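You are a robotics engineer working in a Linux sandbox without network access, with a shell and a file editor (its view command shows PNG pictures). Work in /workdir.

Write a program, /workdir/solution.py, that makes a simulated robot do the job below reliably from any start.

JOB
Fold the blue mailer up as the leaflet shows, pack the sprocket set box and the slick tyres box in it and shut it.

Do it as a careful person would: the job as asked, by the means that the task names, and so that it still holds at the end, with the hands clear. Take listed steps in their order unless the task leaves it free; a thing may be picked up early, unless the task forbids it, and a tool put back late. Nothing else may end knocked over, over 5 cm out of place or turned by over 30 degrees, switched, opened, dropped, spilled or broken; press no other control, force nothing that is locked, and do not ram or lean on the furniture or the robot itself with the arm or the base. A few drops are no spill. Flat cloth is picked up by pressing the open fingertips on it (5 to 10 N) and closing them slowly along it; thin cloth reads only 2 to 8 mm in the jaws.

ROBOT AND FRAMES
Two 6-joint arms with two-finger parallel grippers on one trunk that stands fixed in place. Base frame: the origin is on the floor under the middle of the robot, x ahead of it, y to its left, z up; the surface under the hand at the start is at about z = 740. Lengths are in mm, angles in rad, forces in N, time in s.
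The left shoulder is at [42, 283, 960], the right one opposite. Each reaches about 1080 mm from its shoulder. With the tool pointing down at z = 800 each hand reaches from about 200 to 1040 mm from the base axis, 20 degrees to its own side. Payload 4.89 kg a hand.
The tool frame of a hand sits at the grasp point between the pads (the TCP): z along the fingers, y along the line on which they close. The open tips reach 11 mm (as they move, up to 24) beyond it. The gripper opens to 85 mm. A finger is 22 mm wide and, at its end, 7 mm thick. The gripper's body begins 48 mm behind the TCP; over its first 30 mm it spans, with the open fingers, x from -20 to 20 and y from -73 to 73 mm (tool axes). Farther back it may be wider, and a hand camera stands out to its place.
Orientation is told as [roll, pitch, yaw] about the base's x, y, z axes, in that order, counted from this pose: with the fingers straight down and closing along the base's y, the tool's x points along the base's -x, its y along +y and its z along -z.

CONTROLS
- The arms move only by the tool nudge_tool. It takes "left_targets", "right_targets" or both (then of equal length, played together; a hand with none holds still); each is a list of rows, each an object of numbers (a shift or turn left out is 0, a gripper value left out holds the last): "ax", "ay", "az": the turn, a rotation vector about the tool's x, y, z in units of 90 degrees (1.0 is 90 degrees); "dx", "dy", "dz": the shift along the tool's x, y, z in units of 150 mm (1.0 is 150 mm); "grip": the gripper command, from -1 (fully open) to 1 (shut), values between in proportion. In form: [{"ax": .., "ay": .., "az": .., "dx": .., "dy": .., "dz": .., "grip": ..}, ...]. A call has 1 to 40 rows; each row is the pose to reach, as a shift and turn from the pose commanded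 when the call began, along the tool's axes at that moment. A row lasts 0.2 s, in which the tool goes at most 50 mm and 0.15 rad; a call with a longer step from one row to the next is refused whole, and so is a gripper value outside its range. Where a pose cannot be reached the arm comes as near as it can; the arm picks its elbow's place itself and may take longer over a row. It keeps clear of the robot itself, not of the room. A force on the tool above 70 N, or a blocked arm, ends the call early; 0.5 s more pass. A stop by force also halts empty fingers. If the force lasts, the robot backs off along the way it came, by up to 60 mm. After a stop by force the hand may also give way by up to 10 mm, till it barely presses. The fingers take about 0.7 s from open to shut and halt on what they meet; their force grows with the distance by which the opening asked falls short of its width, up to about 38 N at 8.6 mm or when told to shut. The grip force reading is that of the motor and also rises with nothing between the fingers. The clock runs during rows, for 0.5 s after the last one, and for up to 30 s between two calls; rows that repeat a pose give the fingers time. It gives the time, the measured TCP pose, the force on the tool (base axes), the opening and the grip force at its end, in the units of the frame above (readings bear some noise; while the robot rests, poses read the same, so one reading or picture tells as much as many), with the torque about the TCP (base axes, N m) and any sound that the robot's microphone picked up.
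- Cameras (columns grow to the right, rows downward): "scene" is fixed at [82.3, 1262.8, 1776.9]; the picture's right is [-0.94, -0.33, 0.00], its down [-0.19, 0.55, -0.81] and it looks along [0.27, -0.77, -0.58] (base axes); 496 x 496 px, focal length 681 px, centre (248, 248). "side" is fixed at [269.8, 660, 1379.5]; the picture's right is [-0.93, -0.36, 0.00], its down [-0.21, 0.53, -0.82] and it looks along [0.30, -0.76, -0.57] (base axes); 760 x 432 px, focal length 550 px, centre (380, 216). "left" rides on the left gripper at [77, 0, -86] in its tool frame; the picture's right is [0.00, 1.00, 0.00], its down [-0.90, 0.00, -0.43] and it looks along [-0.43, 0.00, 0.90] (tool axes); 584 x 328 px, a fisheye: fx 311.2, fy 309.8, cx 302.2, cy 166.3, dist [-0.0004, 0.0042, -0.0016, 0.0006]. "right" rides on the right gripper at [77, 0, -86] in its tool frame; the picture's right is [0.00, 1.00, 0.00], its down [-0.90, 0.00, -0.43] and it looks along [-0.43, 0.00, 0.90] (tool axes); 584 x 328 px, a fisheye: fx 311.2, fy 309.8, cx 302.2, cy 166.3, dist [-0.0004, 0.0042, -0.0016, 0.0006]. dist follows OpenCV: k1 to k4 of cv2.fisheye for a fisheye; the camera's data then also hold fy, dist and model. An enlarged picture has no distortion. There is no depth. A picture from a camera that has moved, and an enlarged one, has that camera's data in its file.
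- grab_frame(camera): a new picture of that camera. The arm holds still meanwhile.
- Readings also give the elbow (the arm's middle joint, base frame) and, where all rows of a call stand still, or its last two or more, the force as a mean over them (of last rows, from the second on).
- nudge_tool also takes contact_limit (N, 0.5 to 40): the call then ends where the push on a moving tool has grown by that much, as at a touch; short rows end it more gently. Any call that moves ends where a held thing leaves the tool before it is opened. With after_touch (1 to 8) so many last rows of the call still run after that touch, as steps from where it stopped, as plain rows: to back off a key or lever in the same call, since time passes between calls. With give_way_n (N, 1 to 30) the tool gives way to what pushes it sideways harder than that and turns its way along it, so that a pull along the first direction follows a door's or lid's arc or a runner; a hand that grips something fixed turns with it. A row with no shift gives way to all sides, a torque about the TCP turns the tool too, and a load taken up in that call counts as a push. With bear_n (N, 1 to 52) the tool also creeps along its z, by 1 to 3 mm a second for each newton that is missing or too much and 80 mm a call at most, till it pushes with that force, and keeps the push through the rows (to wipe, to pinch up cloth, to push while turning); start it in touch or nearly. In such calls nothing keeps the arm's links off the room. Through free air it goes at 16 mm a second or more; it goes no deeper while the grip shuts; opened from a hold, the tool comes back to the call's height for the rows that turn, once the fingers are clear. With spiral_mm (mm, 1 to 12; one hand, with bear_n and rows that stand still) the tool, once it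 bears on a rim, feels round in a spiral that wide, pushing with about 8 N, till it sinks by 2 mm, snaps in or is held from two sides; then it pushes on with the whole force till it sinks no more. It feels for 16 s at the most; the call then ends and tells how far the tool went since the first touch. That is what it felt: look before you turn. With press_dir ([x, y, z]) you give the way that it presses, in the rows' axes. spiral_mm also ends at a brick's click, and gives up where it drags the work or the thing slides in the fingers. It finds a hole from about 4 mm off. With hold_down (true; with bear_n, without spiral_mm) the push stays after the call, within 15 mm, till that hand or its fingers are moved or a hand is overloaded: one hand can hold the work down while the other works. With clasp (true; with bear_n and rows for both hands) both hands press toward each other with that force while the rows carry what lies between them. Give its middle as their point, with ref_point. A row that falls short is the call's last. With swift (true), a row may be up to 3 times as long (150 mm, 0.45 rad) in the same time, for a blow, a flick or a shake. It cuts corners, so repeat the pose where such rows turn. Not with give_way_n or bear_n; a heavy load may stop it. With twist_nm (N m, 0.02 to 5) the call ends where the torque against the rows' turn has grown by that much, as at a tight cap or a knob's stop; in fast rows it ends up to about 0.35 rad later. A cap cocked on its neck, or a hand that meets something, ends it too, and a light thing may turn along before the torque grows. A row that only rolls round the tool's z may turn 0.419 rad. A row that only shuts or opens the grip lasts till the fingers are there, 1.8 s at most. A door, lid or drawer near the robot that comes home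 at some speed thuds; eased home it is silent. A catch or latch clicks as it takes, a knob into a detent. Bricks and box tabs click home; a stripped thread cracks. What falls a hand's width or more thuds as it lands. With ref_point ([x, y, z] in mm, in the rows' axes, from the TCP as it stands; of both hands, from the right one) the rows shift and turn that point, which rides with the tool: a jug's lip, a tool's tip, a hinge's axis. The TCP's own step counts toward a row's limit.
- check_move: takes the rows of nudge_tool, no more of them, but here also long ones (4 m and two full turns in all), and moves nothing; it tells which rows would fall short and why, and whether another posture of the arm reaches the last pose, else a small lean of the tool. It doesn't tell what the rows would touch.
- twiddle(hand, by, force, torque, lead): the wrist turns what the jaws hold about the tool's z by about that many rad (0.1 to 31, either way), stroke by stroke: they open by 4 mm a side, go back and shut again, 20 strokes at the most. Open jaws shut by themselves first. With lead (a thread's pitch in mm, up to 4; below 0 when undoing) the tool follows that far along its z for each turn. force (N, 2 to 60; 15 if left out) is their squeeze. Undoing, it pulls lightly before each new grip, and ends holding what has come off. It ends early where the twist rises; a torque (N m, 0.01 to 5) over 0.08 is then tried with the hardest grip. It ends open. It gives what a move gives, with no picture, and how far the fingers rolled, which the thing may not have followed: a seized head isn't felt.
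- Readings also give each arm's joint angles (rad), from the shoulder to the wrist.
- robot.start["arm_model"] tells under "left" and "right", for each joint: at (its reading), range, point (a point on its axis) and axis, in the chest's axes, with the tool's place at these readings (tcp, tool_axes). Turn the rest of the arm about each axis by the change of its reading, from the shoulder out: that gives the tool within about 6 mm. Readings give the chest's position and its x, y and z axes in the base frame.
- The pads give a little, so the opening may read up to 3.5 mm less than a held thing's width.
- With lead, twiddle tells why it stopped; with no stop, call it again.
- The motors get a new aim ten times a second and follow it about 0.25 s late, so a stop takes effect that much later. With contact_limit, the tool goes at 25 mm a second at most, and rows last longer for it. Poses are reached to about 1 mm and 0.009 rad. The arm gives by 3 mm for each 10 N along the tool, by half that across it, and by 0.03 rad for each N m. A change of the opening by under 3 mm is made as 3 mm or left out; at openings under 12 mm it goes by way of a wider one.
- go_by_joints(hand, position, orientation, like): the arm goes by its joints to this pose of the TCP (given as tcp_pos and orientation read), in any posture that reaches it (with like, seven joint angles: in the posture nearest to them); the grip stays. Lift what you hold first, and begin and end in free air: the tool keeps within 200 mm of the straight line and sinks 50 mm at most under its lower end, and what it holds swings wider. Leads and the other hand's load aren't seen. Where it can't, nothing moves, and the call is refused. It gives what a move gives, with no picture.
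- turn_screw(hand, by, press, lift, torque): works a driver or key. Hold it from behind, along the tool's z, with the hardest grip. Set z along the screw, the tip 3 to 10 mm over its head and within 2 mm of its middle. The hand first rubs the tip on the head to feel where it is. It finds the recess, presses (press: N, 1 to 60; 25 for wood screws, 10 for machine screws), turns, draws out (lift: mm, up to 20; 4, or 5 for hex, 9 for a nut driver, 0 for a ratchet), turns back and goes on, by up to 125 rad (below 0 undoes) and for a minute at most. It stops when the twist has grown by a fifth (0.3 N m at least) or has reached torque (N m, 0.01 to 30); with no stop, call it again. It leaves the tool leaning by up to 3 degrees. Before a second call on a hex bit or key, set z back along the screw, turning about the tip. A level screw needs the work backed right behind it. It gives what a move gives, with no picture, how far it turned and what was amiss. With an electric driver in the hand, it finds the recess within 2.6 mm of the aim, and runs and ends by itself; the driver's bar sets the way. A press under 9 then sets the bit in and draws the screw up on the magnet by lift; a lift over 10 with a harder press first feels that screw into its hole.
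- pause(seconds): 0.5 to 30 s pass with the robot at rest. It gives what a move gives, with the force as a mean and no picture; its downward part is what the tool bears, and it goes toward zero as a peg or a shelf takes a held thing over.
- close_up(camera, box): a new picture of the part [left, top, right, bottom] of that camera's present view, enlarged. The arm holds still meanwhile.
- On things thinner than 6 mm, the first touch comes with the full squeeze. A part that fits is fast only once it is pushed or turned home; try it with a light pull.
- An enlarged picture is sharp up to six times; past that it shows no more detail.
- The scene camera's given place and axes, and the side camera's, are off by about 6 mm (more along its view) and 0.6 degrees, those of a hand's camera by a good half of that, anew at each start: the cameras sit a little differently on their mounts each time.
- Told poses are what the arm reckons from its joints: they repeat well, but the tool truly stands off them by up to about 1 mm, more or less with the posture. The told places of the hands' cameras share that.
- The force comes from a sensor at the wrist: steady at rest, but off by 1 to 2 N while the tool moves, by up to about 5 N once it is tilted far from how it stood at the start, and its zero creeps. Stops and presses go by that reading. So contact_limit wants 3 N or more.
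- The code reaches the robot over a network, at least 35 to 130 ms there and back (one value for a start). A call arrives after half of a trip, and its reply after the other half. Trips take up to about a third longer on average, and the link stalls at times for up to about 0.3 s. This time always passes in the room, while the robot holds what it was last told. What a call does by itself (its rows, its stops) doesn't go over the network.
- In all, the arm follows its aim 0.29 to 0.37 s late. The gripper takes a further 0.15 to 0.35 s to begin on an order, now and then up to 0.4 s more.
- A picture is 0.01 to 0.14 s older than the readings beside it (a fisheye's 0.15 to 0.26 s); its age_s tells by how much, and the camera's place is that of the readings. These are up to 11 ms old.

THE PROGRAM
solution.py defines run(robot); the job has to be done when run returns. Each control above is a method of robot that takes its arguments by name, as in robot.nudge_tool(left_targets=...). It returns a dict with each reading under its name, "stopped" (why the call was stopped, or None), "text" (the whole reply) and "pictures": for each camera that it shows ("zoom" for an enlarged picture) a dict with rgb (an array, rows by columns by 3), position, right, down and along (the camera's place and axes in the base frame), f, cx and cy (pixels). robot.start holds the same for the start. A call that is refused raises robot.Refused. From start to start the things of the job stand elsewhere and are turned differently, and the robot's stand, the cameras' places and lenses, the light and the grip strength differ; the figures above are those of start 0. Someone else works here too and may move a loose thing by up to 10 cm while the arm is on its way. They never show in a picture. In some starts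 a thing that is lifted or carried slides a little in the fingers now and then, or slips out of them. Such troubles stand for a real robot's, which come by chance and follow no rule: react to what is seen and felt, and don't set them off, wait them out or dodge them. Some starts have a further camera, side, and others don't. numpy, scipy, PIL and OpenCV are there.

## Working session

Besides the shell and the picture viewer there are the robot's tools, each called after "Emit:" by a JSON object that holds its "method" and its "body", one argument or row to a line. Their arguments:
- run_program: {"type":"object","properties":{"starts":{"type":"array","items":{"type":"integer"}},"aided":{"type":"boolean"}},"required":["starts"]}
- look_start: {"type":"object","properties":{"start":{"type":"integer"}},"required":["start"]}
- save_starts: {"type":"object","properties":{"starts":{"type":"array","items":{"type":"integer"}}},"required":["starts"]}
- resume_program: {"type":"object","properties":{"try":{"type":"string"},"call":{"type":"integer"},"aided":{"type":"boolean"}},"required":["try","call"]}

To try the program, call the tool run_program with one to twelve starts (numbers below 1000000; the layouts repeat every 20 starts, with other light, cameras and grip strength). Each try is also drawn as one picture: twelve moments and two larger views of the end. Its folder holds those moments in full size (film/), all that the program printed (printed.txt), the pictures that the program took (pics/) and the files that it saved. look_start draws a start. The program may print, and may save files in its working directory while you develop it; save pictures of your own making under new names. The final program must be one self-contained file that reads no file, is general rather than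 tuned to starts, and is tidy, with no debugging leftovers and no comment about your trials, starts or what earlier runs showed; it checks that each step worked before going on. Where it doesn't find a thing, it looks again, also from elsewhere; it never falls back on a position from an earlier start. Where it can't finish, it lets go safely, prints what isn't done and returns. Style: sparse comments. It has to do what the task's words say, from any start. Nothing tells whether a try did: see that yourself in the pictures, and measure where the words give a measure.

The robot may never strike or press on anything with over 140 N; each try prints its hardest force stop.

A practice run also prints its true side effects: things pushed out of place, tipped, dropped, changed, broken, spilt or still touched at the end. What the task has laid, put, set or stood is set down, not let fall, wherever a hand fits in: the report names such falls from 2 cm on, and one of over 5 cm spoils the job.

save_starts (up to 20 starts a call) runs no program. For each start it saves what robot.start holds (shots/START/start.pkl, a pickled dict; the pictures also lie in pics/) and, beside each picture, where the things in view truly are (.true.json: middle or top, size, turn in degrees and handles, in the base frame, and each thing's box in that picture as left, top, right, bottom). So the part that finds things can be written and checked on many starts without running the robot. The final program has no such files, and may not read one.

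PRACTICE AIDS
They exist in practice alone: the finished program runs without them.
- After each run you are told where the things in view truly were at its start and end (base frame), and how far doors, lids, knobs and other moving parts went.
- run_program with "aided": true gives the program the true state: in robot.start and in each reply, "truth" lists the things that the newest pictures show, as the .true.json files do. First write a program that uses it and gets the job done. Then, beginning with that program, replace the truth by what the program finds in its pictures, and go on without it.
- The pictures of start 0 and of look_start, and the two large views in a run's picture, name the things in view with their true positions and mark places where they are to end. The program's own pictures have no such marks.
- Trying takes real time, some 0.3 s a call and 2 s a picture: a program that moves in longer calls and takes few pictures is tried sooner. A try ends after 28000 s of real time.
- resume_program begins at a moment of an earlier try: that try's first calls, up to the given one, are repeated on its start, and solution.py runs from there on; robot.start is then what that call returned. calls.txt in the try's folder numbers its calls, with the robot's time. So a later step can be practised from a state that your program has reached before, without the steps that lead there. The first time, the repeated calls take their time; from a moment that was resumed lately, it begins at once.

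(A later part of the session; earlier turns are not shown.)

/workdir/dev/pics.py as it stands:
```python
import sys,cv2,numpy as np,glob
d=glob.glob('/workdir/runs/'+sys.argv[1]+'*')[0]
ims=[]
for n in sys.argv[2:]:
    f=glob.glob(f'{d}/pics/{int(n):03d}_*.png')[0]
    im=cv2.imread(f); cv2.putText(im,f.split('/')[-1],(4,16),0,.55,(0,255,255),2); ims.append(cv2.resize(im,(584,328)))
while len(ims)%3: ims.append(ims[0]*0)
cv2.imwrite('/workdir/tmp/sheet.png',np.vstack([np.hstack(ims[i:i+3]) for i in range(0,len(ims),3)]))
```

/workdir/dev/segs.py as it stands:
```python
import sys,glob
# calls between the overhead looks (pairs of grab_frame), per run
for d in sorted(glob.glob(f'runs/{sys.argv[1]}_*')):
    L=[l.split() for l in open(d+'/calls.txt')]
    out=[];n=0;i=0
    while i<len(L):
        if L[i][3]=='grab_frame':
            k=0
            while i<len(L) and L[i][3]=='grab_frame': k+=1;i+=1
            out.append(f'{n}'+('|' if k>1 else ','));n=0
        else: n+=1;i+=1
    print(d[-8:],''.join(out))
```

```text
truly, at the end (base frame, mm): blue mailer middle [539.0, -29.0, 741.0], turned -91.0 degrees; sprocket set box middle [548.0, -65.0, 752.0], turned 0.0 degrees; blue mailer inside top [543.0, -29.0, 743.0], turned -91.0 degrees; slick tyres box middle [547.0, 5.0, 752.0], turned 1.0 degrees; blue mailer left wall top middle [540.0, 51.0, 804.0], turned to 93.9 degrees (shut 90.0, open 0.0); blue mailer right wall top middle [538.0, -109.0, 804.0], turned to 93.6 degrees (shut 90.0, open 0.0); blue mailer right back ear middle [566.0, -110.0, 771.0], turned to 89.5 degrees (shut 90.0, open 0.0); blue mailer left back ear middle [569.0, 50.0, 771.0], turned to 89.6 degrees (shut 90.0, open 0.0); blue mailer left outer wall middle [541.0, 54.0, 773.0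], turned to 89.6 degrees (shut 90.0, open 0.0); blue mailer right outer wall middle [538.0, -113.0, 773.0], turned to 89.6 degrees (shut 90.0, open 0.0); blue mailer left lid wing middle [542.0, 41.0, 779.0], turned to 93.5 degrees (shut 90.0, open 0.0); blue mailer right lid wing middle [540.0, -100.0, 779.0], turned to 94.1 degrees (shut 90.0, open 0.0); blue mailer left inner wall middle [540.0, 47.0, 773.0], turned to 85.5 degrees (shut 90.0, open 0.0); blue mailer right inner wall middle [538.0, -106.0, 773.0], turned to 85.7 degrees (shut 90.0, open 0.0); blue mailer left front ear middle [511.0, 51.0, 772.0], turned to 89.5 degrees (shut 90.0, open 0.0); blue mailer right front ear middle [509.0, -109.0, 772.0], turned to 89.4 degrees (shut 90.0, open 0.0)
truly, parts that move: blue mailer right inner wall turns from 90 (shut) to 0 (open) degrees: -0 at the start, -0 to 109.1 on the way, 85.7 at the end; blue mailer right wall top turns from 90 (shut) to 0 (open) degrees: -0 at the start, -0 to 98.4 on the way, 93.6 at the end; blue mailer left inner wall turns from 90 (shut) to 0 (open) degrees: -0 at the start, -0 to 109 on the way, 85.5 at the end; blue mailer right outer wall turns from 90 (shut) to 0 (open) degrees: -0 at the start, -0 to 90.4 on the way, 89.6 at the end; blue mailer left wall top turns from 90 (shut) to 0 (open) degrees: -0 at the start, -1.1 to 97.8 on the way, 93.9 at the end; blue mailer right back ear turns from 90 (shut) to 0 (open) degrees: 0 at the start, -19.5 to 151.2 on the way, 89.5 at the end; blue mailer left outer wall turns from 90 (shut) to 0 (open) degrees: -0 at the start, -0 to 90.5 on the way, 89.6 at the end; blue mailer left front ear turns from 90 (shut) to 0 (open) degrees: -0 at the start, -39.8 to 158.4 on the way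, 89.5 at the end
The mailer is folded, packed and shut.

start 7367: the program ran to its end; ended at 583 s after 259 calls; force stops 0; side effects: none; picture: runs/044_start7367/film.png
truly, at the start (base frame, mm): blue mailer middle [479.0, 65.0, 741.0], turned -67.0 degrees; sprocket set box middle [546.0, 364.0, 749.0], turned -58.0 degrees; blue mailer inside top [483.0, 67.0, 743.0], turned -67.0 degrees; slick tyres box middle [547.0, -229.0, 749.0], turned 112.0 degrees; blue mailer left lid wing middle [595.0, 216.0, 741.0], turned to 0.0 degrees (shut 90.0, open 0.0); blue mailer left back ear middle [515.0, 191.0, 741.0], turned to 0.0 degrees (shut 90.0, open 0.0); blue mailer lid middle [631.0, 128.0, 741.0], turned to -0.0 degrees (shut 90.0, open 0.0); blue mailer tuck flap middle [703.0, 158.0, 741.0], turned to -0.0 degrees (shut 90.0, open 0.0); blue mailer right inner wall middle [550.0, -105.0, 741.0], turned to -0.0 degrees (shut 90.0, open 0.0); blue mailer left inner wall middle [409.0, 235.0, 741.0], turned to -0.0 degrees (shut 90.0, open 0.0); blue mailer left wall top middle [422.0, 203.0, 741.0], turned to -0.0 degrees (shut 90.0, open 0.0); blue mailer left outer wall middle [435.0, 171.0, 741.0], turned to -0.0 degrees (shut 90.0, open 0.0); blue mailer back wall middle [556.0, 97.0, 741.0], turned to -0.0 degrees (shut 90.0, open 0.0); blue mailer right wall top middle [537.0, -73.0, 741.0], turned to -0.0 degrees (shut 90.0, open 0.0); mailer leaflet middle [878.0, 187.0, 873.0], turned -87.0 degrees; blue mailer right outer wall middle [524.0, -41.0, 741.0], turned to -0.0 degrees (shut 90.0, open 0.0)
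truly, at the end (base frame, mm): blue mailer middle [479.0, 70.0, 741.0], turned -93.0 degrees; sprocket set box middle [487.0, 33.0, 752.0], turned -1.0 degrees; blue mailer inside top [483.0, 70.0, 743.0], turned -93.0 degrees; slick tyres box middle [488.0, 103.0, 752.0], turned 178.0 degrees; blue mailer left wall top middle [483.0, 151.0, 804.0], turned to 93.6 degrees (shut 90.0, open 0.0); blue mailer right wall top middle [475.0, -10.0, 804.0], turned to 93.8 degrees (shut 90.0, open 0.0); blue mailer left outer wall middle [483.0, 154.0, 773.0], turned to 89.6 degrees (shut 90.0, open 0.0); blue mailer right back ear middle [504.0, -11.0, 771.0], turned to 89.5 degrees (shut 90.0, open 0.0); blue mailer left back ear middle [511.0, 149.0, 771.0], turned to 89.5 degrees (shut 90.0, open 0.0); blue mailer left lid wing middle [484.0, 141.0, 779.0], turned to 94.2 degrees (shut 90.0, open 0.0); blue mailer right outer wall middle [475.0, -13.0, 773.0], turned to 89.6 degrees (shut 90.0, open 0.0); blue mailer right lid wing middle [477.0, 0.0, 779.0], turned to 93.1 degrees (shut 90.0, open 0.0); blue mailer left inner wall middle [483.0, 147.0, 773.0], turned to 85.7 degrees (shut 90.0, open 0.0); blue mailer right inner wall middle [475.0, -6.0, 773.0], turned to 85.5 degrees (shut 90.0, open 0.0); blue mailer left front ear middle [454.0, 152.0, 772.0], turned to 89.5 degrees (shut 90.0, open 0.0); blue mailer right front ear middle [446.0, -8.0, 772.0], turned to 89.4 degrees (shut 90.0, open 0.0)
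truly, parts that move: blue mailer left lid wing turns from 90 (shut) to 0 (open) degrees: 0 at the start, -0.3 to 162.3 on the way, 94.2 at the end; blue mailer left back ear turns from 90 (shut) to 0 (open) degrees: 0 at the start, -19.3 to 152.1 on the way, 89.5 at the end; blue mailer lid turns from 90 (shut) to 0 (open) degrees: -0 at the start, -4.6 to 91.5 on the way, 91.5 at the end; blue mailer tuck flap turns from 90 (shut) to 0 (open) degrees: -0 at the start, -0 to 124.3 on the way, 88.1 at the end; blue mailer right inner wall turns from 90 (shut) to 0 (open) degrees: -0 at the start, -0 to 108.7 on the way, 85.5 at the end; blue mailer left inner wall turns from 90 (shut) to 0 (open) degrees: -0 at the start, -0 to 110.6 on the way, 85.7 at the end; blue mailer left wall top turns from 90 (shut) to 0 (open) degrees: -0 at the start, -0 to 98.4 on the way, 93.6 at the end; blue mailer left outer wall turns from 90 (shut) to 0 (open) degrees: -0 at the start, -0 to 90.4 on the way, 89.6 at the end
Packing the slick tyres box: the fingers met something beside the slick tyres box
The mailer is folded, packed and shut.

start 7488: the program ran to its end; ended at 555 s after 250 calls; force stops 0; side effects: none; picture: runs/044_start7488/film.png
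truly, at the start (base frame, mm): blue mailer middle [533.0, -76.0, 741.0], turned -116.0 degrees; sprocket set box middle [668.0, 300.0, 749.0], turned 177.0 degrees; blue mailer inside top [537.0, -78.0, 743.0], turned -116.0 degrees; slick tyres box middle [655.0, -363.0, 749.0], turned -95.0 degrees; blue mailer right back ear middle [562.0, -204.0, 741.0], turned to 0.0 degrees (shut 90.0, open 0.0); blue mailer right lid wing middle [640.0, -233.0, 741.0], turned to 0.0 degrees (shut 90.0, open 0.0); blue mailer right inner wall middle [454.0, -242.0, 741.0], turned to -0.0 degrees (shut 90.0, open 0.0); blue mailer right wall top middle [468.0, -211.0, 741.0], turned to -0.0 degrees (shut 90.0, open 0.0); blue mailer right outer wall middle [483.0, -180.0, 741.0], turned to -0.0 degrees (shut 90.0, open 0.0); blue mailer back wall middle [608.0, -112.0, 741.0], turned to -0.0 degrees (shut 90.0, open 0.0); blue mailer lid middle [681.0, -147.0, 741.0], turned to -0.0 degrees (shut 90.0, open 0.0); blue mailer right front ear middle [415.0, -133.0, 741.0], turned to -0.0 degrees (shut 90.0, open 0.0); blue mailer left inner wall middle [612.0, 90.0, 741.0], turned to -0.0 degrees (shut 90.0, open 0.0); blue mailer tuck flap middle [751.0, -180.0, 741.0], turned to -0.0 degrees (shut 90.0, open 0.0); blue mailer left wall top middle [598.0, 59.0, 741.0], turned to -0.0 degrees (shut 90.0, open 0.0); blue mailer front wall middle [458.0, -40.0, 741.0], turned to 0.0 degrees (shut 90.0, open 0.0)
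truly, at the end (base frame, mm): blue mailer middle [529.0, -1.0, 741.0], turned -93.0 degrees; sprocket set box middle [537.0, -36.0, 752.0], turned 177.0 degrees; blue mailer inside top [533.0, -1.0, 743.0], turned -93.0 degrees; slick tyres box middle [538.0, 34.0, 752.0], turned 177.0 degrees; blue mailer right wall top middle [525.0, -81.0, 804.0], turned to 93.4 degrees (shut 90.0, open 0.0); blue mailer left wall top middle [532.0, 79.0, 804.0], turned to 93.8 degrees (shut 90.0, open 0.0); blue mailer right back ear middle [553.0, -82.0, 771.0], turned to 89.5 degrees (shut 90.0, open 0.0); blue mailer right outer wall middle [525.0, -85.0, 773.0], turned to 89.6 degrees (shut 90.0, open 0.0); blue mailer right lid wing middle [527.0, -71.0, 779.0], turned to 94.3 degrees (shut 90.0, open 0.0); blue mailer left outer wall middle [532.0, 82.0, 773.0], turned to 89.6 degrees (shut 90.0, open 0.0); blue mailer left back ear middle [560.0, 78.0, 771.0], turned to 89.5 degrees (shut 90.0, open 0.0); blue mailer left lid wing middle [533.0, 69.0, 779.0], turned to 94.3 degrees (shut 90.0, open 0.0); blue mailer right inner wall middle [525.0, -77.0, 773.0], turned to 85.9 degrees (shut 90.0, open 0.0); blue mailer left inner wall middle [532.0, 75.0, 773.0], turned to 85.5 degrees (shut 90.0, open 0.0); blue mailer left front ear middle [503.0, 80.0, 772.0], turned to 89.6 degrees (shut 90.0, open 0.0); blue mailer right front ear middle [496.0, -80.0, 772.0], turned to 89.4 degrees (shut 90.0, open 0.0)
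truly, parts that move: blue mailer right back ear turns from 90 (shut) to 0 (open) degrees: 0 at the start, -18.9 to 152.7 on the way, 89.5 at the end; blue mailer right lid wing turns from 90 (shut) to 0 (open) degrees: 0 at the start, -0.2 to 162.6 on the way, 94.3 at the end; blue mailer right inner wall turns from 90 (shut) to 0 (open) degrees: -0 at the start, -0 to 108.7 on the way, 85.9 at the end; blue mailer right wall top turns from 90 (shut) to 0 (open) degrees: -0 at the start, -0 to 98.5 on the way, 93.4 at the end; blue mailer right outer wall turns from 90 (shut) to 0 (open) degrees: -0 at the start, -0 to 90.4 on the way, 89.6 at the end; blue mailer back wall turns from 90 (shut) to 0 (open) degrees: -0 at the start, -0 to 144.8 on the way, 89.4 at the end; blue mailer lid turns from 90 (shut) to 0 (open) degrees: -0 at the start, -4.6 to 91.5 on the way, 91.4 at the end; blue mailer right front ear turns from 90 (shut) to 0 (open) degrees: -0 at the start, -45.3 to 158.3 on the way, 89.4 at the end
The mailer is folded, packed and shut.

start 7509: the program ran to its end; ended at 539 s after 250 calls; force stops 0; side effects: none; picture: runs/044_start7509/film.png
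truly, at the start (base frame, mm): blue mailer middle [417.0, 36.0, 741.0], turned -96.0 degrees; sprocket set box middle [529.0, 348.0, 749.0], turned 32.0 degrees; blue mailer inside top [421.0, 36.0, 743.0], turned -96.0 degrees; slick tyres box middle [518.0, -338.0, 749.0], turned -150.0 degrees; blue mailer right lid wing middle [571.0, -75.0, 741.0], turned to 0.0 degrees (shut 90.0, open 0.0); blue mailer right back ear middle [488.0, -74.0, 741.0], turned to 0.0 degrees (shut 90.0, open 0.0); blue mailer left inner wall middle [435.0, 219.0, 741.0], turned to -0.0 degrees (shut 90.0, open 0.0); blue mailer left lid wing middle [590.0, 114.0, 741.0], turned to 0.0 degrees (shut 90.0, open 0.0); blue mailer left back ear middle [508.0, 130.0, 741.0], turned to 0.0 degrees (shut 90.0, open 0.0); mailer leaflet middle [837.0, -64.0, 873.0], turned -92.0 degrees; blue mailer left wall top middle [432.0, 186.0, 741.0], turned to -0.0 degrees (shut 90.0, open 0.0); blue mailer right inner wall middle [398.0, -146.0, 741.0], turned to -0.0 degrees (shut 90.0, open 0.0); blue mailer right wall top middle [402.0, -113.0, 741.0], turned to -0.0 degrees (shut 90.0, open 0.0); blue mailer left outer wall middle [428.0, 151.0, 741.0], turned to -0.0 degrees (shut 90.0, open 0.0); blue mailer lid middle [580.0, 20.0, 741.0], turned to -0.0 degrees (shut 90.0, open 0.0); blue mailer tuck flap middle [658.0, 12.0, 741.0], turned to -0.0 degrees (shut 90.0, open 0.0)
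truly, at the end (base frame, mm): blue mailer middle [418.0, 1.0, 741.0], turned -87.0 degrees; sprocket set box middle [430.0, -33.0, 752.0], turned 3.0 degrees; blue mailer inside top [422.0, 1.0, 743.0], turned -87.0 degrees; slick tyres box middle [423.0, 37.0, 752.0], turned -176.0 degrees; blue mailer right wall top middle [422.0, -79.0, 804.0], turned to 93.6 degrees (shut 90.0, open 0.0); blue mailer left wall top middle [414.0, 81.0, 804.0], turned to 93.9 degrees (shut 90.0, open 0.0); blue mailer left back ear middle [443.0, 82.0, 771.0], turned to 89.6 degrees (shut 90.0, open 0.0); blue mailer right outer wall middle [422.0, -82.0, 773.0], turned to 89.6 degrees (shut 90.0, open 0.0); blue mailer right back ear middle [450.0, -78.0, 771.0], turned to 89.5 degrees (shut 90.0, open 0.0); blue mailer right lid wing middle [423.0, -69.0, 779.0], turned to 93.8 degrees (shut 90.0, open 0.0); blue mailer left outer wall middle [414.0, 84.0, 773.0], turned to 89.6 degrees (shut 90.0, open 0.0); blue mailer left lid wing middle [416.0, 71.0, 779.0], turned to 94.3 degrees (shut 90.0, open 0.0); blue mailer right inner wall middle [422.0, -75.0, 773.0], turned to 85.8 degrees (shut 90.0, open 0.0); blue mailer left inner wall middle [415.0, 77.0, 773.0], turned to 85.4 degrees (shut 90.0, open 0.0); blue mailer right front ear middle [393.0, -80.0, 772.0], turned to 89.4 degrees (shut 90.0, open 0.0); blue mailer left front ear middle [385.0, 80.0, 772.0], turned to 89.5 degrees (shut 90.0, open 0.0)
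truly, parts that move: blue mailer right lid wing turns from 90 (shut) to 0 (open) degrees: 0 at the start, -0.4 to 161.8 on the way, 93.8 at the end; blue mailer right back ear turns from 90 (shut) to 0 (open) degrees: 0 at the start, -20.7 to 151.2 on the way, 89.5 at the end; blue mailer left inner wall turns from 90 (shut) to 0 (open) degrees: -0 at the start, -0 to 110.3 on the way, 85.4 at the end; blue mailer left lid wing turns from 90 (shut) to 0 (open) degrees: 0 at the start, 0 to 162.9 on the way, 94.3 at the end; blue mailer left back ear turns from 90 (shut) to 0 (open) degrees: 0 at the start, -20.7 to 161.2 on the way, 89.6 at the end; blue mailer left wall top turns from 90 (shut) to 0 (open) degrees: -0 at the start, -0.8 to 97.3 on the way, 93.9 at the end; blue mailer right inner wall turns from 90 (shut) to 0 (open) degrees: -0 at the start, -0 to 107.5 on the way, 85.8 at the end; blue mailer right wall top turns from 90 (shut) to 0 (open) degrees: -0 at the start, -0 to 98.2 on the way, 93.6 at the end
The mailer is folded, packed and shut.

start 7630: the program ran to its end; ended at 565 s after 260 calls; force stops 0; side effects: none; picture: runs/044_start7630/film.png
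truly, at the start (base frame, mm): blue mailer middle [585.0, -39.0, 741.0], turned -73.0 degrees; sprocket set box middle [637.0, 231.0, 749.0], turned -15.0 degrees; blue mailer inside top [589.0, -38.0, 743.0], turned -73.0 degrees; slick tyres box middle [688.0, -467.0, 749.0], turned 73.0 degrees; blue mailer left inner wall middle [531.0, 137.0, 741.0], turned to -0.0 degrees (shut 90.0, open 0.0); blue mailer left wall top middle [541.0, 105.0, 741.0], turned to -0.0 degrees (shut 90.0, open 0.0); blue mailer left outer wall middle [551.0, 71.0, 741.0], turned to -0.0 degrees (shut 90.0, open 0.0); blue mailer right inner wall middle [638.0, -215.0, 741.0], turned to -0.0 degrees (shut 90.0, open 0.0); blue mailer left back ear middle [633.0, 83.0, 741.0], turned to 0.0 degrees (shut 90.0, open 0.0); blue mailer left front ear middle [477.0, 36.0, 741.0], turned to -0.0 degrees (shut 90.0, open 0.0); blue mailer right wall top middle [628.0, -182.0, 741.0], turned to -0.0 degrees (shut 90.0, open 0.0); blue mailer left lid wing middle [714.0, 100.0, 741.0], turned to 0.0 degrees (shut 90.0, open 0.0); blue mailer right outer wall middle [618.0, -149.0, 741.0], turned to -0.0 degrees (shut 90.0, open 0.0); blue mailer right front ear middle [536.0, -161.0, 741.0], turned to -0.0 degrees (shut 90.0, open 0.0); blue mailer back wall middle [664.0, -15.0, 741.0], turned to -0.0 degrees (shut 90.0, open 0.0); blue mailer right back ear middle [692.0, -113.0, 741.0], turned to 0.0 degrees (shut 90.0, open 0.0)
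truly, at the end (base frame, mm): blue mailer middle [563.0, -57.0, 741.0], turned -91.0 degrees; sprocket set box middle [570.0, -94.0, 752.0], turned 0.0 degrees; blue mailer inside top [567.0, -57.0, 743.0], turned -91.0 degrees; slick tyres box middle [571.0, -24.0, 752.0], turned 0.0 degrees; blue mailer left wall top middle [565.0, 24.0, 804.0], turned to 93.1 degrees (shut 90.0, open 0.0); blue mailer right wall top middle [562.0, -137.0, 804.0], turned to 94.0 degrees (shut 90.0, open 0.0); blue mailer left back ear middle [593.0, 23.0, 771.0], turned to 89.5 degrees (shut 90.0, open 0.0); blue mailer left outer wall middle [565.0, 27.0, 773.0], turned to 89.6 degrees (shut 90.0, open 0.0); blue mailer right back ear middle [590.0, -137.0, 771.0], turned to 89.6 degrees (shut 90.0, open 0.0); blue mailer right outer wall middle [562.0, -140.0, 773.0], turned to 89.6 degrees (shut 90.0, open 0.0); blue mailer left lid wing middle [566.0, 14.0, 779.0], turned to 94.4 degrees (shut 90.0, open 0.0); blue mailer right lid wing middle [564.0, -128.0, 779.0], turned to 92.7 degrees (shut 90.0, open 0.0); blue mailer left inner wall middle [565.0, 20.0, 773.0], turned to 86.3 degrees (shut 90.0, open 0.0); blue mailer right inner wall middle [562.0, -133.0, 773.0], turned to 85.3 degrees (shut 90.0, open 0.0); blue mailer left front ear middle [536.0, 24.0, 772.0], turned to 89.4 degrees (shut 90.0, open 0.0); blue mailer right front ear middle [533.0, -136.0, 772.0], turned to 89.7 degrees (shut 90.0, open 0.0)
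truly, parts that move: blue mailer left inner wall turns from 90 (shut) to 0 (open) degrees: -0 at the start, -0 to 108.8 on the way, 86.3 at the end; blue mailer left wall top turns from 90 (shut) to 0 (open) degrees: -0 at the start, -0 to 98.6 on the way, 93.1 at the end; blue mailer left outer wall turns from 90 (shut) to 0 (open) degrees: -0 at the start, -0 to 90.4 on the way, 89.6 at the end; blue mailer right inner wall turns from 90 (shut) to 0 (open) degrees: -0 at the start, -0 to 109 on the way, 85.3 at the end; blue mailer left back ear turns from 90 (shut) to 0 (open) degrees: 0 at the start, -19.1 to 155.8 on the way, 89.5 at the end; blue mailer left front ear turns from 90 (shut) to 0 (open) degrees: -0 at the start, -40 to 157.3 on the way, 89.4 at the end; blue mailer right wall top turns from 90 (shut) to 0 (open) degrees: -0 at the start, -1.6 to 97.8 on the way, 94 at the end; blue mailer left lid wing turns from 90 (shut) to 0 (open) degrees: 0 at the start, -0.1 to 162.3 on the way, 94.4 at the end
Packing the sprocket set box: the left hand does not hold the sprocket set box as it should
The mailer is folded, packed and shut.

start 7751: the program ran to its end; ended at 537 s after 252 calls; force stops 0; side effects: none; picture: runs/044_start7751/film.png
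truly, at the start (base frame, mm): blue mailer middle [461.0, 38.0, 741.0], turned 175.0 degrees; sprocket set box middle [449.0, 312.0, 749.0], turned -26.0 degrees; blue mailer inside top [461.0, 34.0, 743.0], turned 175.0 degrees; slick tyres box middle [523.0, -304.0, 749.0], turned 178.0 degrees; blue mailer left lid wing middle [540.0, -135.0, 741.0], turned to 0.0 degrees (shut 90.0, open 0.0); blue mailer lid middle [445.0, -126.0, 741.0], turned to -0.0 degrees (shut 90.0, open 0.0); blue mailer tuck flap middle [438.0, -203.0, 741.0], turned to -0.0 degrees (shut 90.0, open 0.0); blue mailer left back ear middle [555.0, -53.0, 741.0], turned to 0.0 degrees (shut 90.0, open 0.0); blue mailer back wall middle [453.0, -45.0, 741.0], turned to -0.0 degrees (shut 90.0, open 0.0); blue mailer right lid wing middle [351.0, -117.0, 741.0], turned to 0.0 degrees (shut 90.0, open 0.0); blue mailer left outer wall middle [576.0, 27.0, 741.0], turned to -0.0 degrees (shut 90.0, open 0.0); blue mailer left wall top middle [610.0, 24.0, 741.0], turned to -0.0 degrees (shut 90.0, open 0.0); blue mailer left inner wall middle [644.0, 20.0, 741.0], turned to -0.0 degrees (shut 90.0, open 0.0); blue mailer right back ear middle [351.0, -34.0, 741.0], turned to 0.0 degrees (shut 90.0, open 0.0); mailer leaflet middle [840.0, -20.0, 873.0], turned -90.0 degrees; blue mailer left front ear middle [571.0, 109.0, 741.0], turned to -0.0 degrees (shut 90.0, open 0.0)
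truly, at the end (base frame, mm): blue mailer middle [421.0, -29.0, 741.0], turned -93.0 degrees; sprocket set box middle [429.0, -65.0, 752.0], turned -2.0 degrees; blue mailer inside top [425.0, -29.0, 743.0], turned -93.0 degrees; slick tyres box middle [430.0, 5.0, 752.0], turned 178.0 degrees; blue mailer left wall top middle [425.0, 51.0, 804.0], turned to 94.0 degrees (shut 90.0, open 0.0); blue mailer right wall top middle [417.0, -109.0, 804.0], turned to 93.9 degrees (shut 90.0, open 0.0); blue mailer right back ear middle [445.0, -110.0, 771.0], turned to 89.5 degrees (shut 90.0, open 0.0); blue mailer left outer wall middle [425.0, 55.0, 773.0], turned to 89.6 degrees (shut 90.0, open 0.0); blue mailer left back ear middle [453.0, 50.0, 771.0], turned to 89.7 degrees (shut 90.0, open 0.0); blue mailer right outer wall middle [417.0, -112.0, 773.0], turned to 89.6 degrees (shut 90.0, open 0.0); blue mailer left lid wing middle [426.0, 42.0, 779.0], turned to 92.8 degrees (shut 90.0, open 0.0); blue mailer right lid wing middle [419.0, -99.0, 779.0], turned to 93.6 degrees (shut 90.0, open 0.0); blue mailer left inner wall middle [424.0, 48.0, 773.0], turned to 85.3 degrees (shut 90.0, open 0.0); blue mailer right inner wall middle [417.0, -105.0, 773.0], turned to 85.4 degrees (shut 90.0, open 0.0); blue mailer left front ear middle [395.0, 53.0, 772.0], turned to 89.7 degrees (shut 90.0, open 0.0); blue mailer right front ear middle [388.0, -107.0, 772.0], turned to 89.4 degrees (shut 90.0, open 0.0)
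truly, parts that move: blue mailer left lid wing turns from 90 (shut) to 0 (open) degrees: 0 at the start, -0.2 to 160.4 on the way, 92.8 at the end; blue mailer lid turns from 90 (shut) to 0 (open) degrees: -0 at the start, -5 to 91.5 on the way, 91.4 at the end; blue mailer tuck flap turns from 90 (shut) to 0 (open) degrees: -0 at the start, -0 to 125.5 on the way, 88.2 at the end; blue mailer left back ear turns from 90 (shut) to 0 (open) degrees: 0 at the start, -19.9 to 159.7 on the way, 89.7 at the end; blue mailer back wall turns from 90 (shut) to 0 (open) degrees: -0 at the start, -0 to 145.2 on the way, 89.4 at the end; blue mailer right lid wing turns from 90 (shut) to 0 (open) degrees: 0 at the start, 0 to 161.7 on the way, 93.6 at the end; blue mailer left outer wall turns from 90 (shut) to 0 (open) degrees: -0 at the start, -0.1 to 90.4 on the way, 89.6 at the end; blue mailer left wall top turns from 90 (shut) to 0 (open) degrees: -0 at the start, -1.3 to 96.7 on the way, 94 at the end
The mailer is folded, packed and shut.

start 7872: the program ran to its end; ended at 534 s after 250 calls; force stops 0; side effects: none; picture: runs/044_start7872/film.png
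truly, at the start (base frame, mm): blue mailer middle [386.0, 12.0, 741.0], turned -40.0 degrees; sprocket set box middle [469.0, 325.0, 749.0], turned -51.0 degrees; blue mailer inside top [389.0, 15.0, 743.0], turned -40.0 degrees; slick tyres box middle [455.0, -304.0, 749.0], turned 134.0 degrees; blue mailer tuck flap middle [542.0, 198.0, 741.0], turned to -0.0 degrees (shut 90.0, open 0.0); blue mailer right inner wall middle [527.0, -106.0, 741.0], turned to -0.0 degrees (shut 90.0, open 0.0); blue mailer right wall top middle [501.0, -84.0, 741.0], turned to -0.0 degrees (shut 90.0, open 0.0); blue mailer lid middle [492.0, 138.0, 741.0], turned to -0.0 degrees (shut 90.0, open 0.0); blue mailer right front ear middle [413.0, -117.0, 741.0], turned to -0.0 degrees (shut 90.0, open 0.0); blue mailer left lid wing middle [419.0, 199.0, 741.0], turned to 0.0 degrees (shut 90.0, open 0.0); blue mailer right outer wall middle [475.0, -62.0, 741.0], turned to -0.0 degrees (shut 90.0, open 0.0); blue mailer right lid wing middle [565.0, 77.0, 741.0], turned to 0.0 degrees (shut 90.0, open 0.0); blue mailer right back ear middle [517.0, 9.0, 741.0], turned to 0.0 degrees (shut 90.0, open 0.0); blue mailer front wall middle [333.0, -52.0, 741.0], turned to 0.0 degrees (shut 90.0, open 0.0); blue mailer back wall middle [440.0, 76.0, 741.0], turned to -0.0 degrees (shut 90.0, open 0.0); blue mailer left back ear middle [360.0, 140.0, 741.0], turned to 0.0 degrees (shut 90.0, open 0.0)
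truly, at the end (base frame, mm): blue mailer middle [420.0, 22.0, 741.0], turned -91.0 degrees; sprocket set box middle [429.0, -14.0, 752.0], turned -1.0 degrees; blue mailer inside top [424.0, 22.0, 743.0], turned -91.0 degrees; slick tyres box middle [428.0, 56.0, 752.0], turned 179.0 degrees; blue mailer left wall top middle [422.0, 102.0, 804.0], turned to 93.7 degrees (shut 90.0, open 0.0); blue mailer right wall top middle [418.0, -58.0, 804.0], turned to 93.8 degrees (shut 90.0, open 0.0); blue mailer right back ear middle [446.0, -58.0, 771.0], turned to 89.6 degrees (shut 90.0, open 0.0); blue mailer left back ear middle [450.0, 102.0, 771.0], turned to 89.5 degrees (shut 90.0, open 0.0); blue mailer left outer wall middle [422.0, 106.0, 773.0], turned to 89.6 degrees (shut 90.0, open 0.0); blue mailer right outer wall middle [418.0, -61.0, 773.0], turned to 89.6 degrees (shut 90.0, open 0.0); blue mailer right lid wing middle [420.0, -48.0, 779.0], turned to 93.8 degrees (shut 90.0, open 0.0); blue mailer left lid wing middle [423.0, 92.0, 779.0], turned to 95.2 degrees (shut 90.0, open 0.0); blue mailer left inner wall middle [422.0, 99.0, 773.0], turned to 85.7 degrees (shut 90.0, open 0.0); blue mailer right inner wall middle [418.0, -54.0, 773.0], turned to 85.6 degrees (shut 90.0, open 0.0); blue mailer left front ear middle [393.0, 103.0, 772.0], turned to 89.4 degrees (shut 90.0, open 0.0); blue mailer right front ear middle [389.0, -57.0, 772.0], turned to 89.5 degrees (shut 90.0, open 0.0)
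truly, parts that move: blue mailer tuck flap turns from 90 (shut) to 0 (open) degrees: -0 at the start, -0 to 124.8 on the way, 88.2 at the end; blue mailer right inner wall turns from 90 (shut) to 0 (open) degrees: -0 at the start, -0 to 108.9 on the way, 85.6 at the end; blue mailer right wall top turns from 90 (shut) to 0 (open) degrees: -0 at the start, -1.3 to 95.7 on the way, 93.8 at the end; blue mailer lid turns from 90 (shut) to 0 (open) degrees: -0 at the start, -5 to 91.5 on the way, 91.4 at the end; blue mailer right front ear turns from 90 (shut) to 0 (open) degrees: -0 at the start, -41.7 to 158 on the way, 89.5 at the end; blue mailer left lid wing turns from 90 (shut) to 0 (open) degrees: 0 at the start, -0.2 to 164 on the way, 95.2 at the end; blue mailer right outer wall turns from 90 (shut) to 0 (open) degrees: -0 at the start, -0 to 90.4 on the way, 89.6 at the end; blue mailer right lid wing turns from 90 (shut) to 0 (open) degrees: 0 at the start, -0.1 to 162 on the way, 93.8 at the end
The mailer is folded, packed and shut.

start 7993: the program ran to its end; ended at 554 s after 250 calls; force stops 0; side effects: none; picture: runs/044_start7993/film.png
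truly, at the start (base frame, mm): blue mailer middle [451.0, -15.0, 741.0], turned -83.0 degrees; sprocket set box middle [577.0, 275.0, 749.0], turned 129.0 degrees; blue mailer inside top [455.0, -14.0, 743.0], turned -83.0 degrees; slick tyres box middle [509.0, -392.0, 749.0], turned 1.0 degrees; blue mailer left inner wall middle [428.0, 168.0, 741.0], turned to -0.0 degrees (shut 90.0, open 0.0); blue mailer left wall top middle [432.0, 134.0, 741.0], turned to -0.0 degrees (shut 90.0, open 0.0); blue mailer left back ear middle [519.0, 97.0, 741.0], turned to 0.0 degrees (shut 90.0, open 0.0); blue mailer left outer wall middle [436.0, 99.0, 741.0], turned to -0.0 degrees (shut 90.0, open 0.0); blue mailer left lid wing middle [602.0, 100.0, 741.0], turned to 0.0 degrees (shut 90.0, open 0.0); blue mailer right inner wall middle [474.0, -197.0, 741.0], turned to -0.0 degrees (shut 90.0, open 0.0); blue mailer right wall top middle [469.0, -163.0, 741.0], turned to -0.0 degrees (shut 90.0, open 0.0); blue mailer left front ear middle [357.0, 77.0, 741.0], turned to -0.0 degrees (shut 90.0, open 0.0); blue mailer right back ear middle [544.0, -106.0, 741.0], turned to 0.0 degrees (shut 90.0, open 0.0); blue mailer right lid wing middle [626.0, -88.0, 741.0], turned to 0.0 degrees (shut 90.0, open 0.0); blue mailer back wall middle [533.0, -4.0, 741.0], turned to -0.0 degrees (shut 90.0, open 0.0); blue mailer right outer wall middle [465.0, -129.0, 741.0], turned to -0.0 degrees (shut 90.0, open 0.0)
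truly, at the end (base frame, mm): blue mailer middle [443.0, -16.0, 741.0], turned -91.0 degrees; sprocket set box middle [453.0, -52.0, 752.0], turned 179.0 degrees; blue mailer inside top [447.0, -16.0, 743.0], turned -91.0 degrees; slick tyres box middle [451.0, 18.0, 752.0], turned 0.0 degrees; blue mailer left wall top middle [444.0, 65.0, 804.0], turned to 93.7 degrees (shut 90.0, open 0.0); blue mailer right wall top middle [441.0, -96.0, 804.0], turned to 93.9 degrees (shut 90.0, open 0.0); blue mailer left back ear middle [472.0, 64.0, 771.0], turned to 89.5 degrees (shut 90.0, open 0.0); blue mailer left outer wall middle [444.0, 68.0, 773.0], turned to 89.6 degrees (shut 90.0, open 0.0); blue mailer left lid wing middle [445.0, 55.0, 779.0], turned to 92.9 degrees (shut 90.0, open 0.0); blue mailer right back ear middle [469.0, -96.0, 771.0], turned to 89.8 degrees (shut 90.0, open 0.0); blue mailer right outer wall middle [441.0, -99.0, 773.0], turned to 89.6 degrees (shut 90.0, open 0.0); blue mailer right lid wing middle [443.0, -86.0, 779.0], turned to 93.2 degrees (shut 90.0, open 0.0); blue mailer left inner wall middle [444.0, 61.0, 773.0], turned to 85.6 degrees (shut 90.0, open 0.0); blue mailer right inner wall middle [441.0, -92.0, 773.0], turned to 85.5 degrees (shut 90.0, open 0.0); blue mailer left front ear middle [415.0, 65.0, 772.0], turned to 89.5 degrees (shut 90.0, open 0.0); blue mailer right front ear middle [412.0, -95.0, 772.0], turned to 89.7 degrees (shut 90.0, open 0.0)
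truly, parts that move: blue mailer left inner wall turns from 90 (shut) to 0 (open) degrees: -0 at the start, -0 to 108.8 on the way, 85.6 at the end; blue mailer left wall top turns from 90 (shut) to 0 (open) degrees: -0 at the start, -0 to 99.4 on the way, 93.7 at the end; blue mailer left back ear turns from 90 (shut) to 0 (open) degrees: 0 at the start, -20.5 to 150.9 on the way, 89.5 at the end; blue mailer left outer wall turns from 90 (shut) to 0 (open) degrees: -0 at the start, -0 to 90.4 on the way, 89.6 at the end; blue mailer left lid wing turns from 90 (shut) to 0 (open) degrees: 0 at the start, -0.1 to 160.3 on the way, 92.9 at the end; blue mailer right inner wall turns from 90 (shut) to 0 (open) degrees: -0 at the start, -0 to 108.8 on the way, 85.5 at the end; blue mailer right wall top turns from 90 (shut) to 0 (open) degrees: -0 at the start, -1.6 to 96.8 on the way, 93.9 at the end; blue mailer left front ear turns from 90 (shut) to 0 (open) degrees: -0 at the start, -43.3 to 160.1 on the way, 89.5 at the end
The mailer is folded, packed and shut.

start 8014: the program ran to its end; ended at 553 s after 250 calls; force stops 0; side effects: none; picture: runs/044_start8014/film.png
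truly, at the start (base frame, mm): blue mailer middle [660.0, -9.0, 741.0], turned -126.0 degrees; sprocket set box middle [658.0, 381.0, 749.0], turned 101.0 degrees; blue mailer inside top [663.0, -11.0, 743.0], turned -126.0 degrees; slick tyres box middle [697.0, -295.0, 749.0], turned 74.0 degrees; blue mailer right lid wing middle [737.0, -182.0, 741.0], turned to 0.0 degrees (shut 90.0, open 0.0); blue mailer right back ear middle [666.0, -140.0, 741.0], turned to 0.0 degrees (shut 90.0, open 0.0); orange club t-shirt middle [815.0, -584.0, 773.0], its own corners (two of the hem, then the upper outer ends) [[749.0, -587.0, 741.0], [805.0, -589.0, 741.0], [843.0, -683.0, 741.0], [757.0, -507.0, 746.0]], the middle of its top edge [897.0, -590.0, 742.0], 20% lying open; blue mailer left front ear middle [654.0, 122.0, 741.0], turned to -0.0 degrees (shut 90.0, open 0.0); blue mailer right inner wall middle [552.0, -158.0, 741.0], turned to -0.0 degrees (shut 90.0, open 0.0); blue mailer right wall top middle [572.0, -130.0, 741.0], turned to -0.0 degrees (shut 90.0, open 0.0); blue mailer tuck flap middle [856.0, -151.0, 741.0], turned to -0.0 degrees (shut 90.0, open 0.0); blue mailer right outer wall middle [593.0, -102.0, 741.0], turned to -0.0 degrees (shut 90.0, open 0.0); blue mailer lid middle [793.0, -106.0, 741.0], turned to -0.0 degrees (shut 90.0, open 0.0); blue mailer front wall middle [593.0, 39.0, 741.0], turned to 0.0 degrees (shut 90.0, open 0.0); blue mailer left wall top middle [748.0, 112.0, 741.0], turned to -0.0 degrees (shut 90.0, open 0.0); blue mailer left inner wall middle [768.0, 140.0, 741.0], turned to -0.0 degrees (shut 90.0, open 0.0)
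truly, at the end (base frame, mm): blue mailer middle [626.0, 7.0, 741.0], turned -92.0 degrees; sprocket set box middle [636.0, -30.0, 752.0], turned 178.0 degrees; blue mailer inside top [630.0, 6.0, 743.0], turned -92.0 degrees; slick tyres box middle [635.0, 40.0, 752.0], turned -2.0 degrees; blue mailer left wall top middle [629.0, 87.0, 804.0], turned to 93.4 degrees (shut 90.0, open 0.0); blue mailer right wall top middle [624.0, -74.0, 804.0], turned to 93.4 degrees (shut 90.0, open 0.0); blue mailer right back ear middle [652.0, -74.0, 771.0], turned to 89.5 degrees (shut 90.0, open 0.0); blue mailer left outer wall middle [629.0, 90.0, 773.0], turned to 89.6 degrees (shut 90.0, open 0.0); blue mailer left back ear middle [657.0, 86.0, 771.0], turned to 89.9 degrees (shut 90.0, open 0.0); blue mailer right outer wall middle [624.0, -77.0, 773.0], turned to 89.6 degrees (shut 90.0, open 0.0); blue mailer right lid wing middle [626.0, -65.0, 779.0], turned to 92.2 degrees (shut 90.0, open 0.0); blue mailer left lid wing middle [630.0, 77.0, 779.0], turned to 94.1 degrees (shut 90.0, open 0.0); blue mailer left inner wall middle [629.0, 83.0, 773.0], turned to 85.9 degrees (shut 90.0, open 0.0); blue mailer right inner wall middle [624.0, -70.0, 773.0], turned to 85.9 degrees (shut 90.0, open 0.0); blue mailer left front ear middle [599.0, 87.0, 772.0], turned to 89.7 degrees (shut 90.0, open 0.0); blue mailer right front ear middle [595.0, -73.0, 772.0], turned to 89.4 degrees (shut 90.0, open 0.0)
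truly, parts that move: blue mailer right lid wing turns from 90 (shut) to 0 (open) degrees: 0 at the start, -0.5 to 162.2 on the way, 92.2 at the end; blue mailer right back ear turns from 90 (shut) to 0 (open) degrees: 0 at the start, -15.9 to 152.4 on the way, 89.5 at the end; blue mailer left front ear turns from 90 (shut) to 0 (open) degrees: -0 at the start, -34.3 to 157.9 on the way, 89.7 at the end; blue mailer right inner wall turns from 90 (shut) to 0 (open) degrees: -0 at the start, -0 to 108.6 on the way, 85.9 at the end; blue mailer right wall top turns from 90 (shut) to 0 (open) degrees: -0 at the start, -0 to 98.2 on the way, 93.4 at the end; blue mailer tuck flap turns from 90 (shut) to 0 (open) degrees: -0 at the start, -0 to 122.3 on the way, 88.2 at the end; blue mailer right outer wall turns from 90 (shut) to 0 (open) degrees: -0 at the start, -0 to 90.4 on the way, 89.6 at the end; blue mailer lid turns from 90 (shut) to 0 (open) degrees: -0 at the start, -4.7 to 91.5 on the way, 91.4 at the end
The mailer is folded, packed and shut.

start 8135: the program ran to its end; ended at 536 s after 250 calls; force stops 0; side effects: none; picture: runs/044_start8135/film.png
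truly, at the start (base frame, mm): blue mailer middle [438.0, 1.0, 741.0], turned 146.0 degrees; sprocket set box middle [528.0, 299.0, 749.0], turned 174.0 degrees; blue mailer inside top [436.0, -3.0, 743.0], turned 146.0 degrees; slick tyres box middle [517.0, -342.0, 749.0], turned 87.0 degrees; blue mailer left back ear middle [478.0, -124.0, 741.0], turned to 0.0 degrees (shut 90.0, open 0.0); blue mailer left lid wing middle [425.0, -189.0, 741.0], turned to 0.0 degrees (shut 90.0, open 0.0); blue mailer left inner wall middle [590.0, -102.0, 741.0], turned to -0.0 degrees (shut 90.0, open 0.0); blue mailer left wall top middle [562.0, -83.0, 741.0], turned to -0.0 degrees (shut 90.0, open 0.0); blue mailer left outer wall middle [533.0, -64.0, 741.0], turned to -0.0 degrees (shut 90.0, open 0.0); blue mailer lid middle [346.0, -136.0, 741.0], turned to -0.0 degrees (shut 90.0, open 0.0); blue mailer back wall middle [392.0, -68.0, 741.0], turned to -0.0 degrees (shut 90.0, open 0.0); mailer leaflet middle [858.0, 59.0, 873.0], turned -109.0 degrees; blue mailer tuck flap middle [303.0, -200.0, 741.0], turned to -0.0 degrees (shut 90.0, open 0.0); blue mailer left front ear middle [569.0, 11.0, 741.0], turned to -0.0 degrees (shut 90.0, open 0.0); blue mailer front wall middle [484.0, 69.0, 741.0], turned to 0.0 degrees (shut 90.0, open 0.0); blue mailer right lid wing middle [267.0, -83.0, 741.0], turned to 0.0 degrees (shut 90.0, open 0.0)
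truly, at the end (base frame, mm): blue mailer middle [433.0, 2.0, 741.0], turned -90.0 degrees; sprocket set box middle [444.0, -33.0, 752.0], turned -180.0 degrees; blue mailer inside top [437.0, 2.0, 743.0], turned -90.0 degrees; slick tyres box middle [441.0, 37.0, 752.0], turned 0.0 degrees; blue mailer right wall top middle [433.0, -78.0, 804.0], turned to 93.5 degrees (shut 90.0, open 0.0); blue mailer left wall top middle [433.0, 82.0, 804.0], turned to 93.7 degrees (shut 90.0, open 0.0); blue mailer right back ear middle [462.0, -78.0, 771.0], turned to 89.5 degrees (shut 90.0, open 0.0); blue mailer right outer wall middle [433.0, -82.0, 773.0], turned to 89.6 degrees (shut 90.0, open 0.0); blue mailer left back ear middle [462.0, 82.0, 771.0], turned to 89.5 degrees (shut 90.0, open 0.0); blue mailer left outer wall middle [433.0, 85.0, 773.0], turned to 89.6 degrees (shut 90.0, open 0.0); blue mailer right lid wing middle [435.0, -69.0, 779.0], turned to 93.7 degrees (shut 90.0, open 0.0); blue mailer left lid wing middle [435.0, 72.0, 779.0], turned to 93.3 degrees (shut 90.0, open 0.0); blue mailer right inner wall middle [433.0, -75.0, 773.0], turned to 85.8 degrees (shut 90.0, open 0.0); blue mailer left inner wall middle [433.0, 78.0, 773.0], turned to 85.6 degrees (shut 90.0, open 0.0); blue mailer right front ear middle [404.0, -78.0, 772.0], turned to 89.4 degrees (shut 90.0, open 0.0); blue mailer left front ear middle [404.0, 82.0, 772.0], turned to 89.5 degrees (shut 90.0, open 0.0)
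truly, parts that move: blue mailer left back ear turns from 90 (shut) to 0 (open) degrees: 0 at the start, -19 to 160.3 on the way, 89.5 at the end; blue mailer left lid wing turns from 90 (shut) to 0 (open) degrees: 0 at the start, -0.1 to 160.6 on the way, 93.3 at the end; blue mailer left inner wall turns from 90 (shut) to 0 (open) degrees: -0 at the start, -0 to 108.6 on the way, 85.6 at the end; blue mailer left wall top turns from 90 (shut) to 0 (open) degrees: -0 at the start, -1.3 to 97.6 on the way, 93.7 at the end; blue mailer left outer wall turns from 90 (shut) to 0 (open) degrees: -0 at the start, -0 to 90.5 on the way, 89.6 at the end; blue mailer lid turns from 90 (shut) to 0 (open) degrees: -0 at the start, -4.5 to 91.4 on the way, 91.4 at the end; blue mailer back wall turns from 90 (shut) to 0 (open) degrees: -0 at the start, -0 to 144.9 on the way, 89.4 at the end; blue mailer tuck flap turns from 90 (shut) to 0 (open) degrees: -0 at the start, -0 to 123.1 on the way, 88.2 at the end
The mailer is folded, packed and shut.
```

```bash
cd /workdir && python3 dev/segs.py 044; ls runs/044_start7367/pics | grep png | tr '\n' ' ' | tail -c 420; echo; ls runs/044_start7630/pics | grep png | tr '\n' ' ' | tail -c 420; echo; sed -n 180,215p runs/044_start7367/calls.txt | tr '\n' ';'; echo; sed -n 170,200p runs/044_start7630/calls.txt | tr '\n' ';'
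```

```text
tart7000 1|1|1|2|15|1,8|1,29|1,15|1,15|1,23|1,23|2,4,6|2,4,6|1,15|1,11|1,13|
tart7124 1|1|2|15|1,8|1,29|1,15|1,15|1,23|1,23|2,4,6|2,4,6|1,15|1,11|1,13|
tart7246 1|1|1|2|15|1,8|1,29|1,15|1,15|1,23|1,23|2,4,6|2,4,6|1,15|1,11|1,13|
tart7367 1|1|1|2|15|1,8|1,29|1,15|1,15|1,23|1,23|2,4,6|2,4|2,4,6|1,15|1,11|1,13|
tart7488 1|1|1|2|15|1,8|1,29|1,15|1,15|1,23|1,23|2,4,6|2,4,6|1,15|1,11|1,13|
tart7509 1|1|1|2|15|1,8|1,29|1,15|1,15|1,23|1,23|2,4,6|2,4,6|1,15|1,11|1,13|
tart7630 1|1|1|2|15|1,8|1,29|1,15|1,15|1,23|1,23|2,5|2,4,6|2,4,6|1,15|1,11|1,13|
tart7751 1|1|1|2|15|1,8|1,29|1,15|1,15|1,24|1,24|2,4,6|2,4,6|1,15|1,11|1,13|
tart7872 1|1|1|2|15|1,8|1,29|1,15|1,15|1,23|1,23|2,4,6|2,4,6|1,15|1,11|1,13|
tart7993 1|1|1|2|15|1,8|1,29|1,15|1,15|1,23|1,23|2,4,6|2,4,6|1,15|1,11|1,13|
tart8014 1|1|1|2|15|1,8|1,29|1,15|1,15|1,23|1,23|2,4,6|2,4,6|1,15|1,11|1,13|
tart8135 1|1|1|2|15|1,8|1,29|1,15|1,15|1,23|1,23|2,4,6|2,4,6|1,15|1,11|1,13|
 120_left.png 121_right.png 123_right.png 142_left.png 143_right.png 146_right.png 173_left.png 174_right.png 176_left.png 203_left.png 204_right.png 207_left.png 213_right.png 220_left.png 221_right.png 225_right.png 230_left.png 231_right.png 234_right.png 240_left.png 247_left.png 248_right.png 250_right.png 268_left.png 269_right.png 271_left.png 284_left.png 285_right.png 287_left.png 302_left.png 303_right.png 
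g 119_left.png 120_right.png 122_right.png 141_left.png 142_right.png 145_right.png 172_left.png 173_right.png 175_left.png 202_left.png 203_right.png 206_left.png 213_left.png 214_right.png 217_left.png 222_right.png 230_left.png 231_right.png 234_right.png 240_left.png 247_left.png 248_right.png 250_right.png 268_left.png 269_right.png 271_left.png 284_left.png 285_right.png 287_left.png 302_left.png 303_right.png 
180 416.4 s nudge_tool;181 419.0 s nudge_tool;182 419.2 s grab_frame;183 419.3 s grab_frame;184 424.1 s nudge_tool;185 425.7 s nudge_tool;186 425.8 s grab_frame;187 427.1 s nudge_tool;188 428.9 s nudge_tool;189 432.3 s nudge_tool;190 435.5 s nudge_tool;191 435.7 s grab_frame;192 435.8 s grab_frame;193 440.4 s nudge_tool;194 442.0 s nudge_tool;195 442.2 s grab_frame;196 443.5 s nudge_tool;197 445.3 s nudge_tool;198 447.9 s nudge_tool;199 450.8 s nudge_tool;200 450.9 s grab_frame;201 453.9 s nudge_tool;202 457.9 s nudge_tool;203 459.3 s nudge_tool;204 461.3 s nudge_tool;205 463.1 s nudge_tool;206 465.7 s nudge_tool;207 465.9 s grab_frame;208 466.0 s grab_frame;209 470.3 s nudge_tool;210 470.4 s grab_frame;211 472.4 s nudge_tool;212 474.8 s nudge_tool;213 477.2 s nudge_tool;214 478.2 s nudge_tool;215 482.4 s nudge_tool;
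170 383.8 s grab_frame;171 385.1 s nudge_tool;172 386.8 s nudge_tool;173 389.4 s nudge_tool;174 392.7 s nudge_tool;175 394.9 s nudge_tool;176 394.9 s grab_frame;177 395.0 s grab_frame;178 398.4 s nudge_tool;179 400.0 s nudge_tool;180 400.1 s grab_frame;181 401.3 s nudge_tool;182 403.1 s nudge_tool;183 406.0 s nudge_tool;184 408.4 s nudge_tool;185 408.4 s grab_frame;186 411.3 s nudge_tool;187 415.4 s nudge_tool;188 416.7 s nudge_tool;189 418.6 s nudge_tool;190 420.4 s nudge_tool;191 423.0 s nudge_tool;192 423.0 s grab_frame;193 423.1 s grab_frame;194 427.8 s nudge_tool;195 429.3 s nudge_tool;196 429.4 s grab_frame;197 430.6 s nudge_tool;198 432.4 s nudge_tool;199 434.9 s nudge_tool;200 437.9 s nudge_tool;
```

```bash
cd /workdir && python3 dev/pics.py 044_start7367 221 225 231 && cp tmp/sheet.png tmp/s1.png && python3 dev/pics.py 044_start7630 202 206 213 && python3 -c "
import cv2,numpy as np
cv2.imwrite('tmp/sheet.png',np.vstack([cv2.imread('tmp/s1.png'),cv2.imread('tmp/sheet.png')]))"
```

```text
(no output)
```

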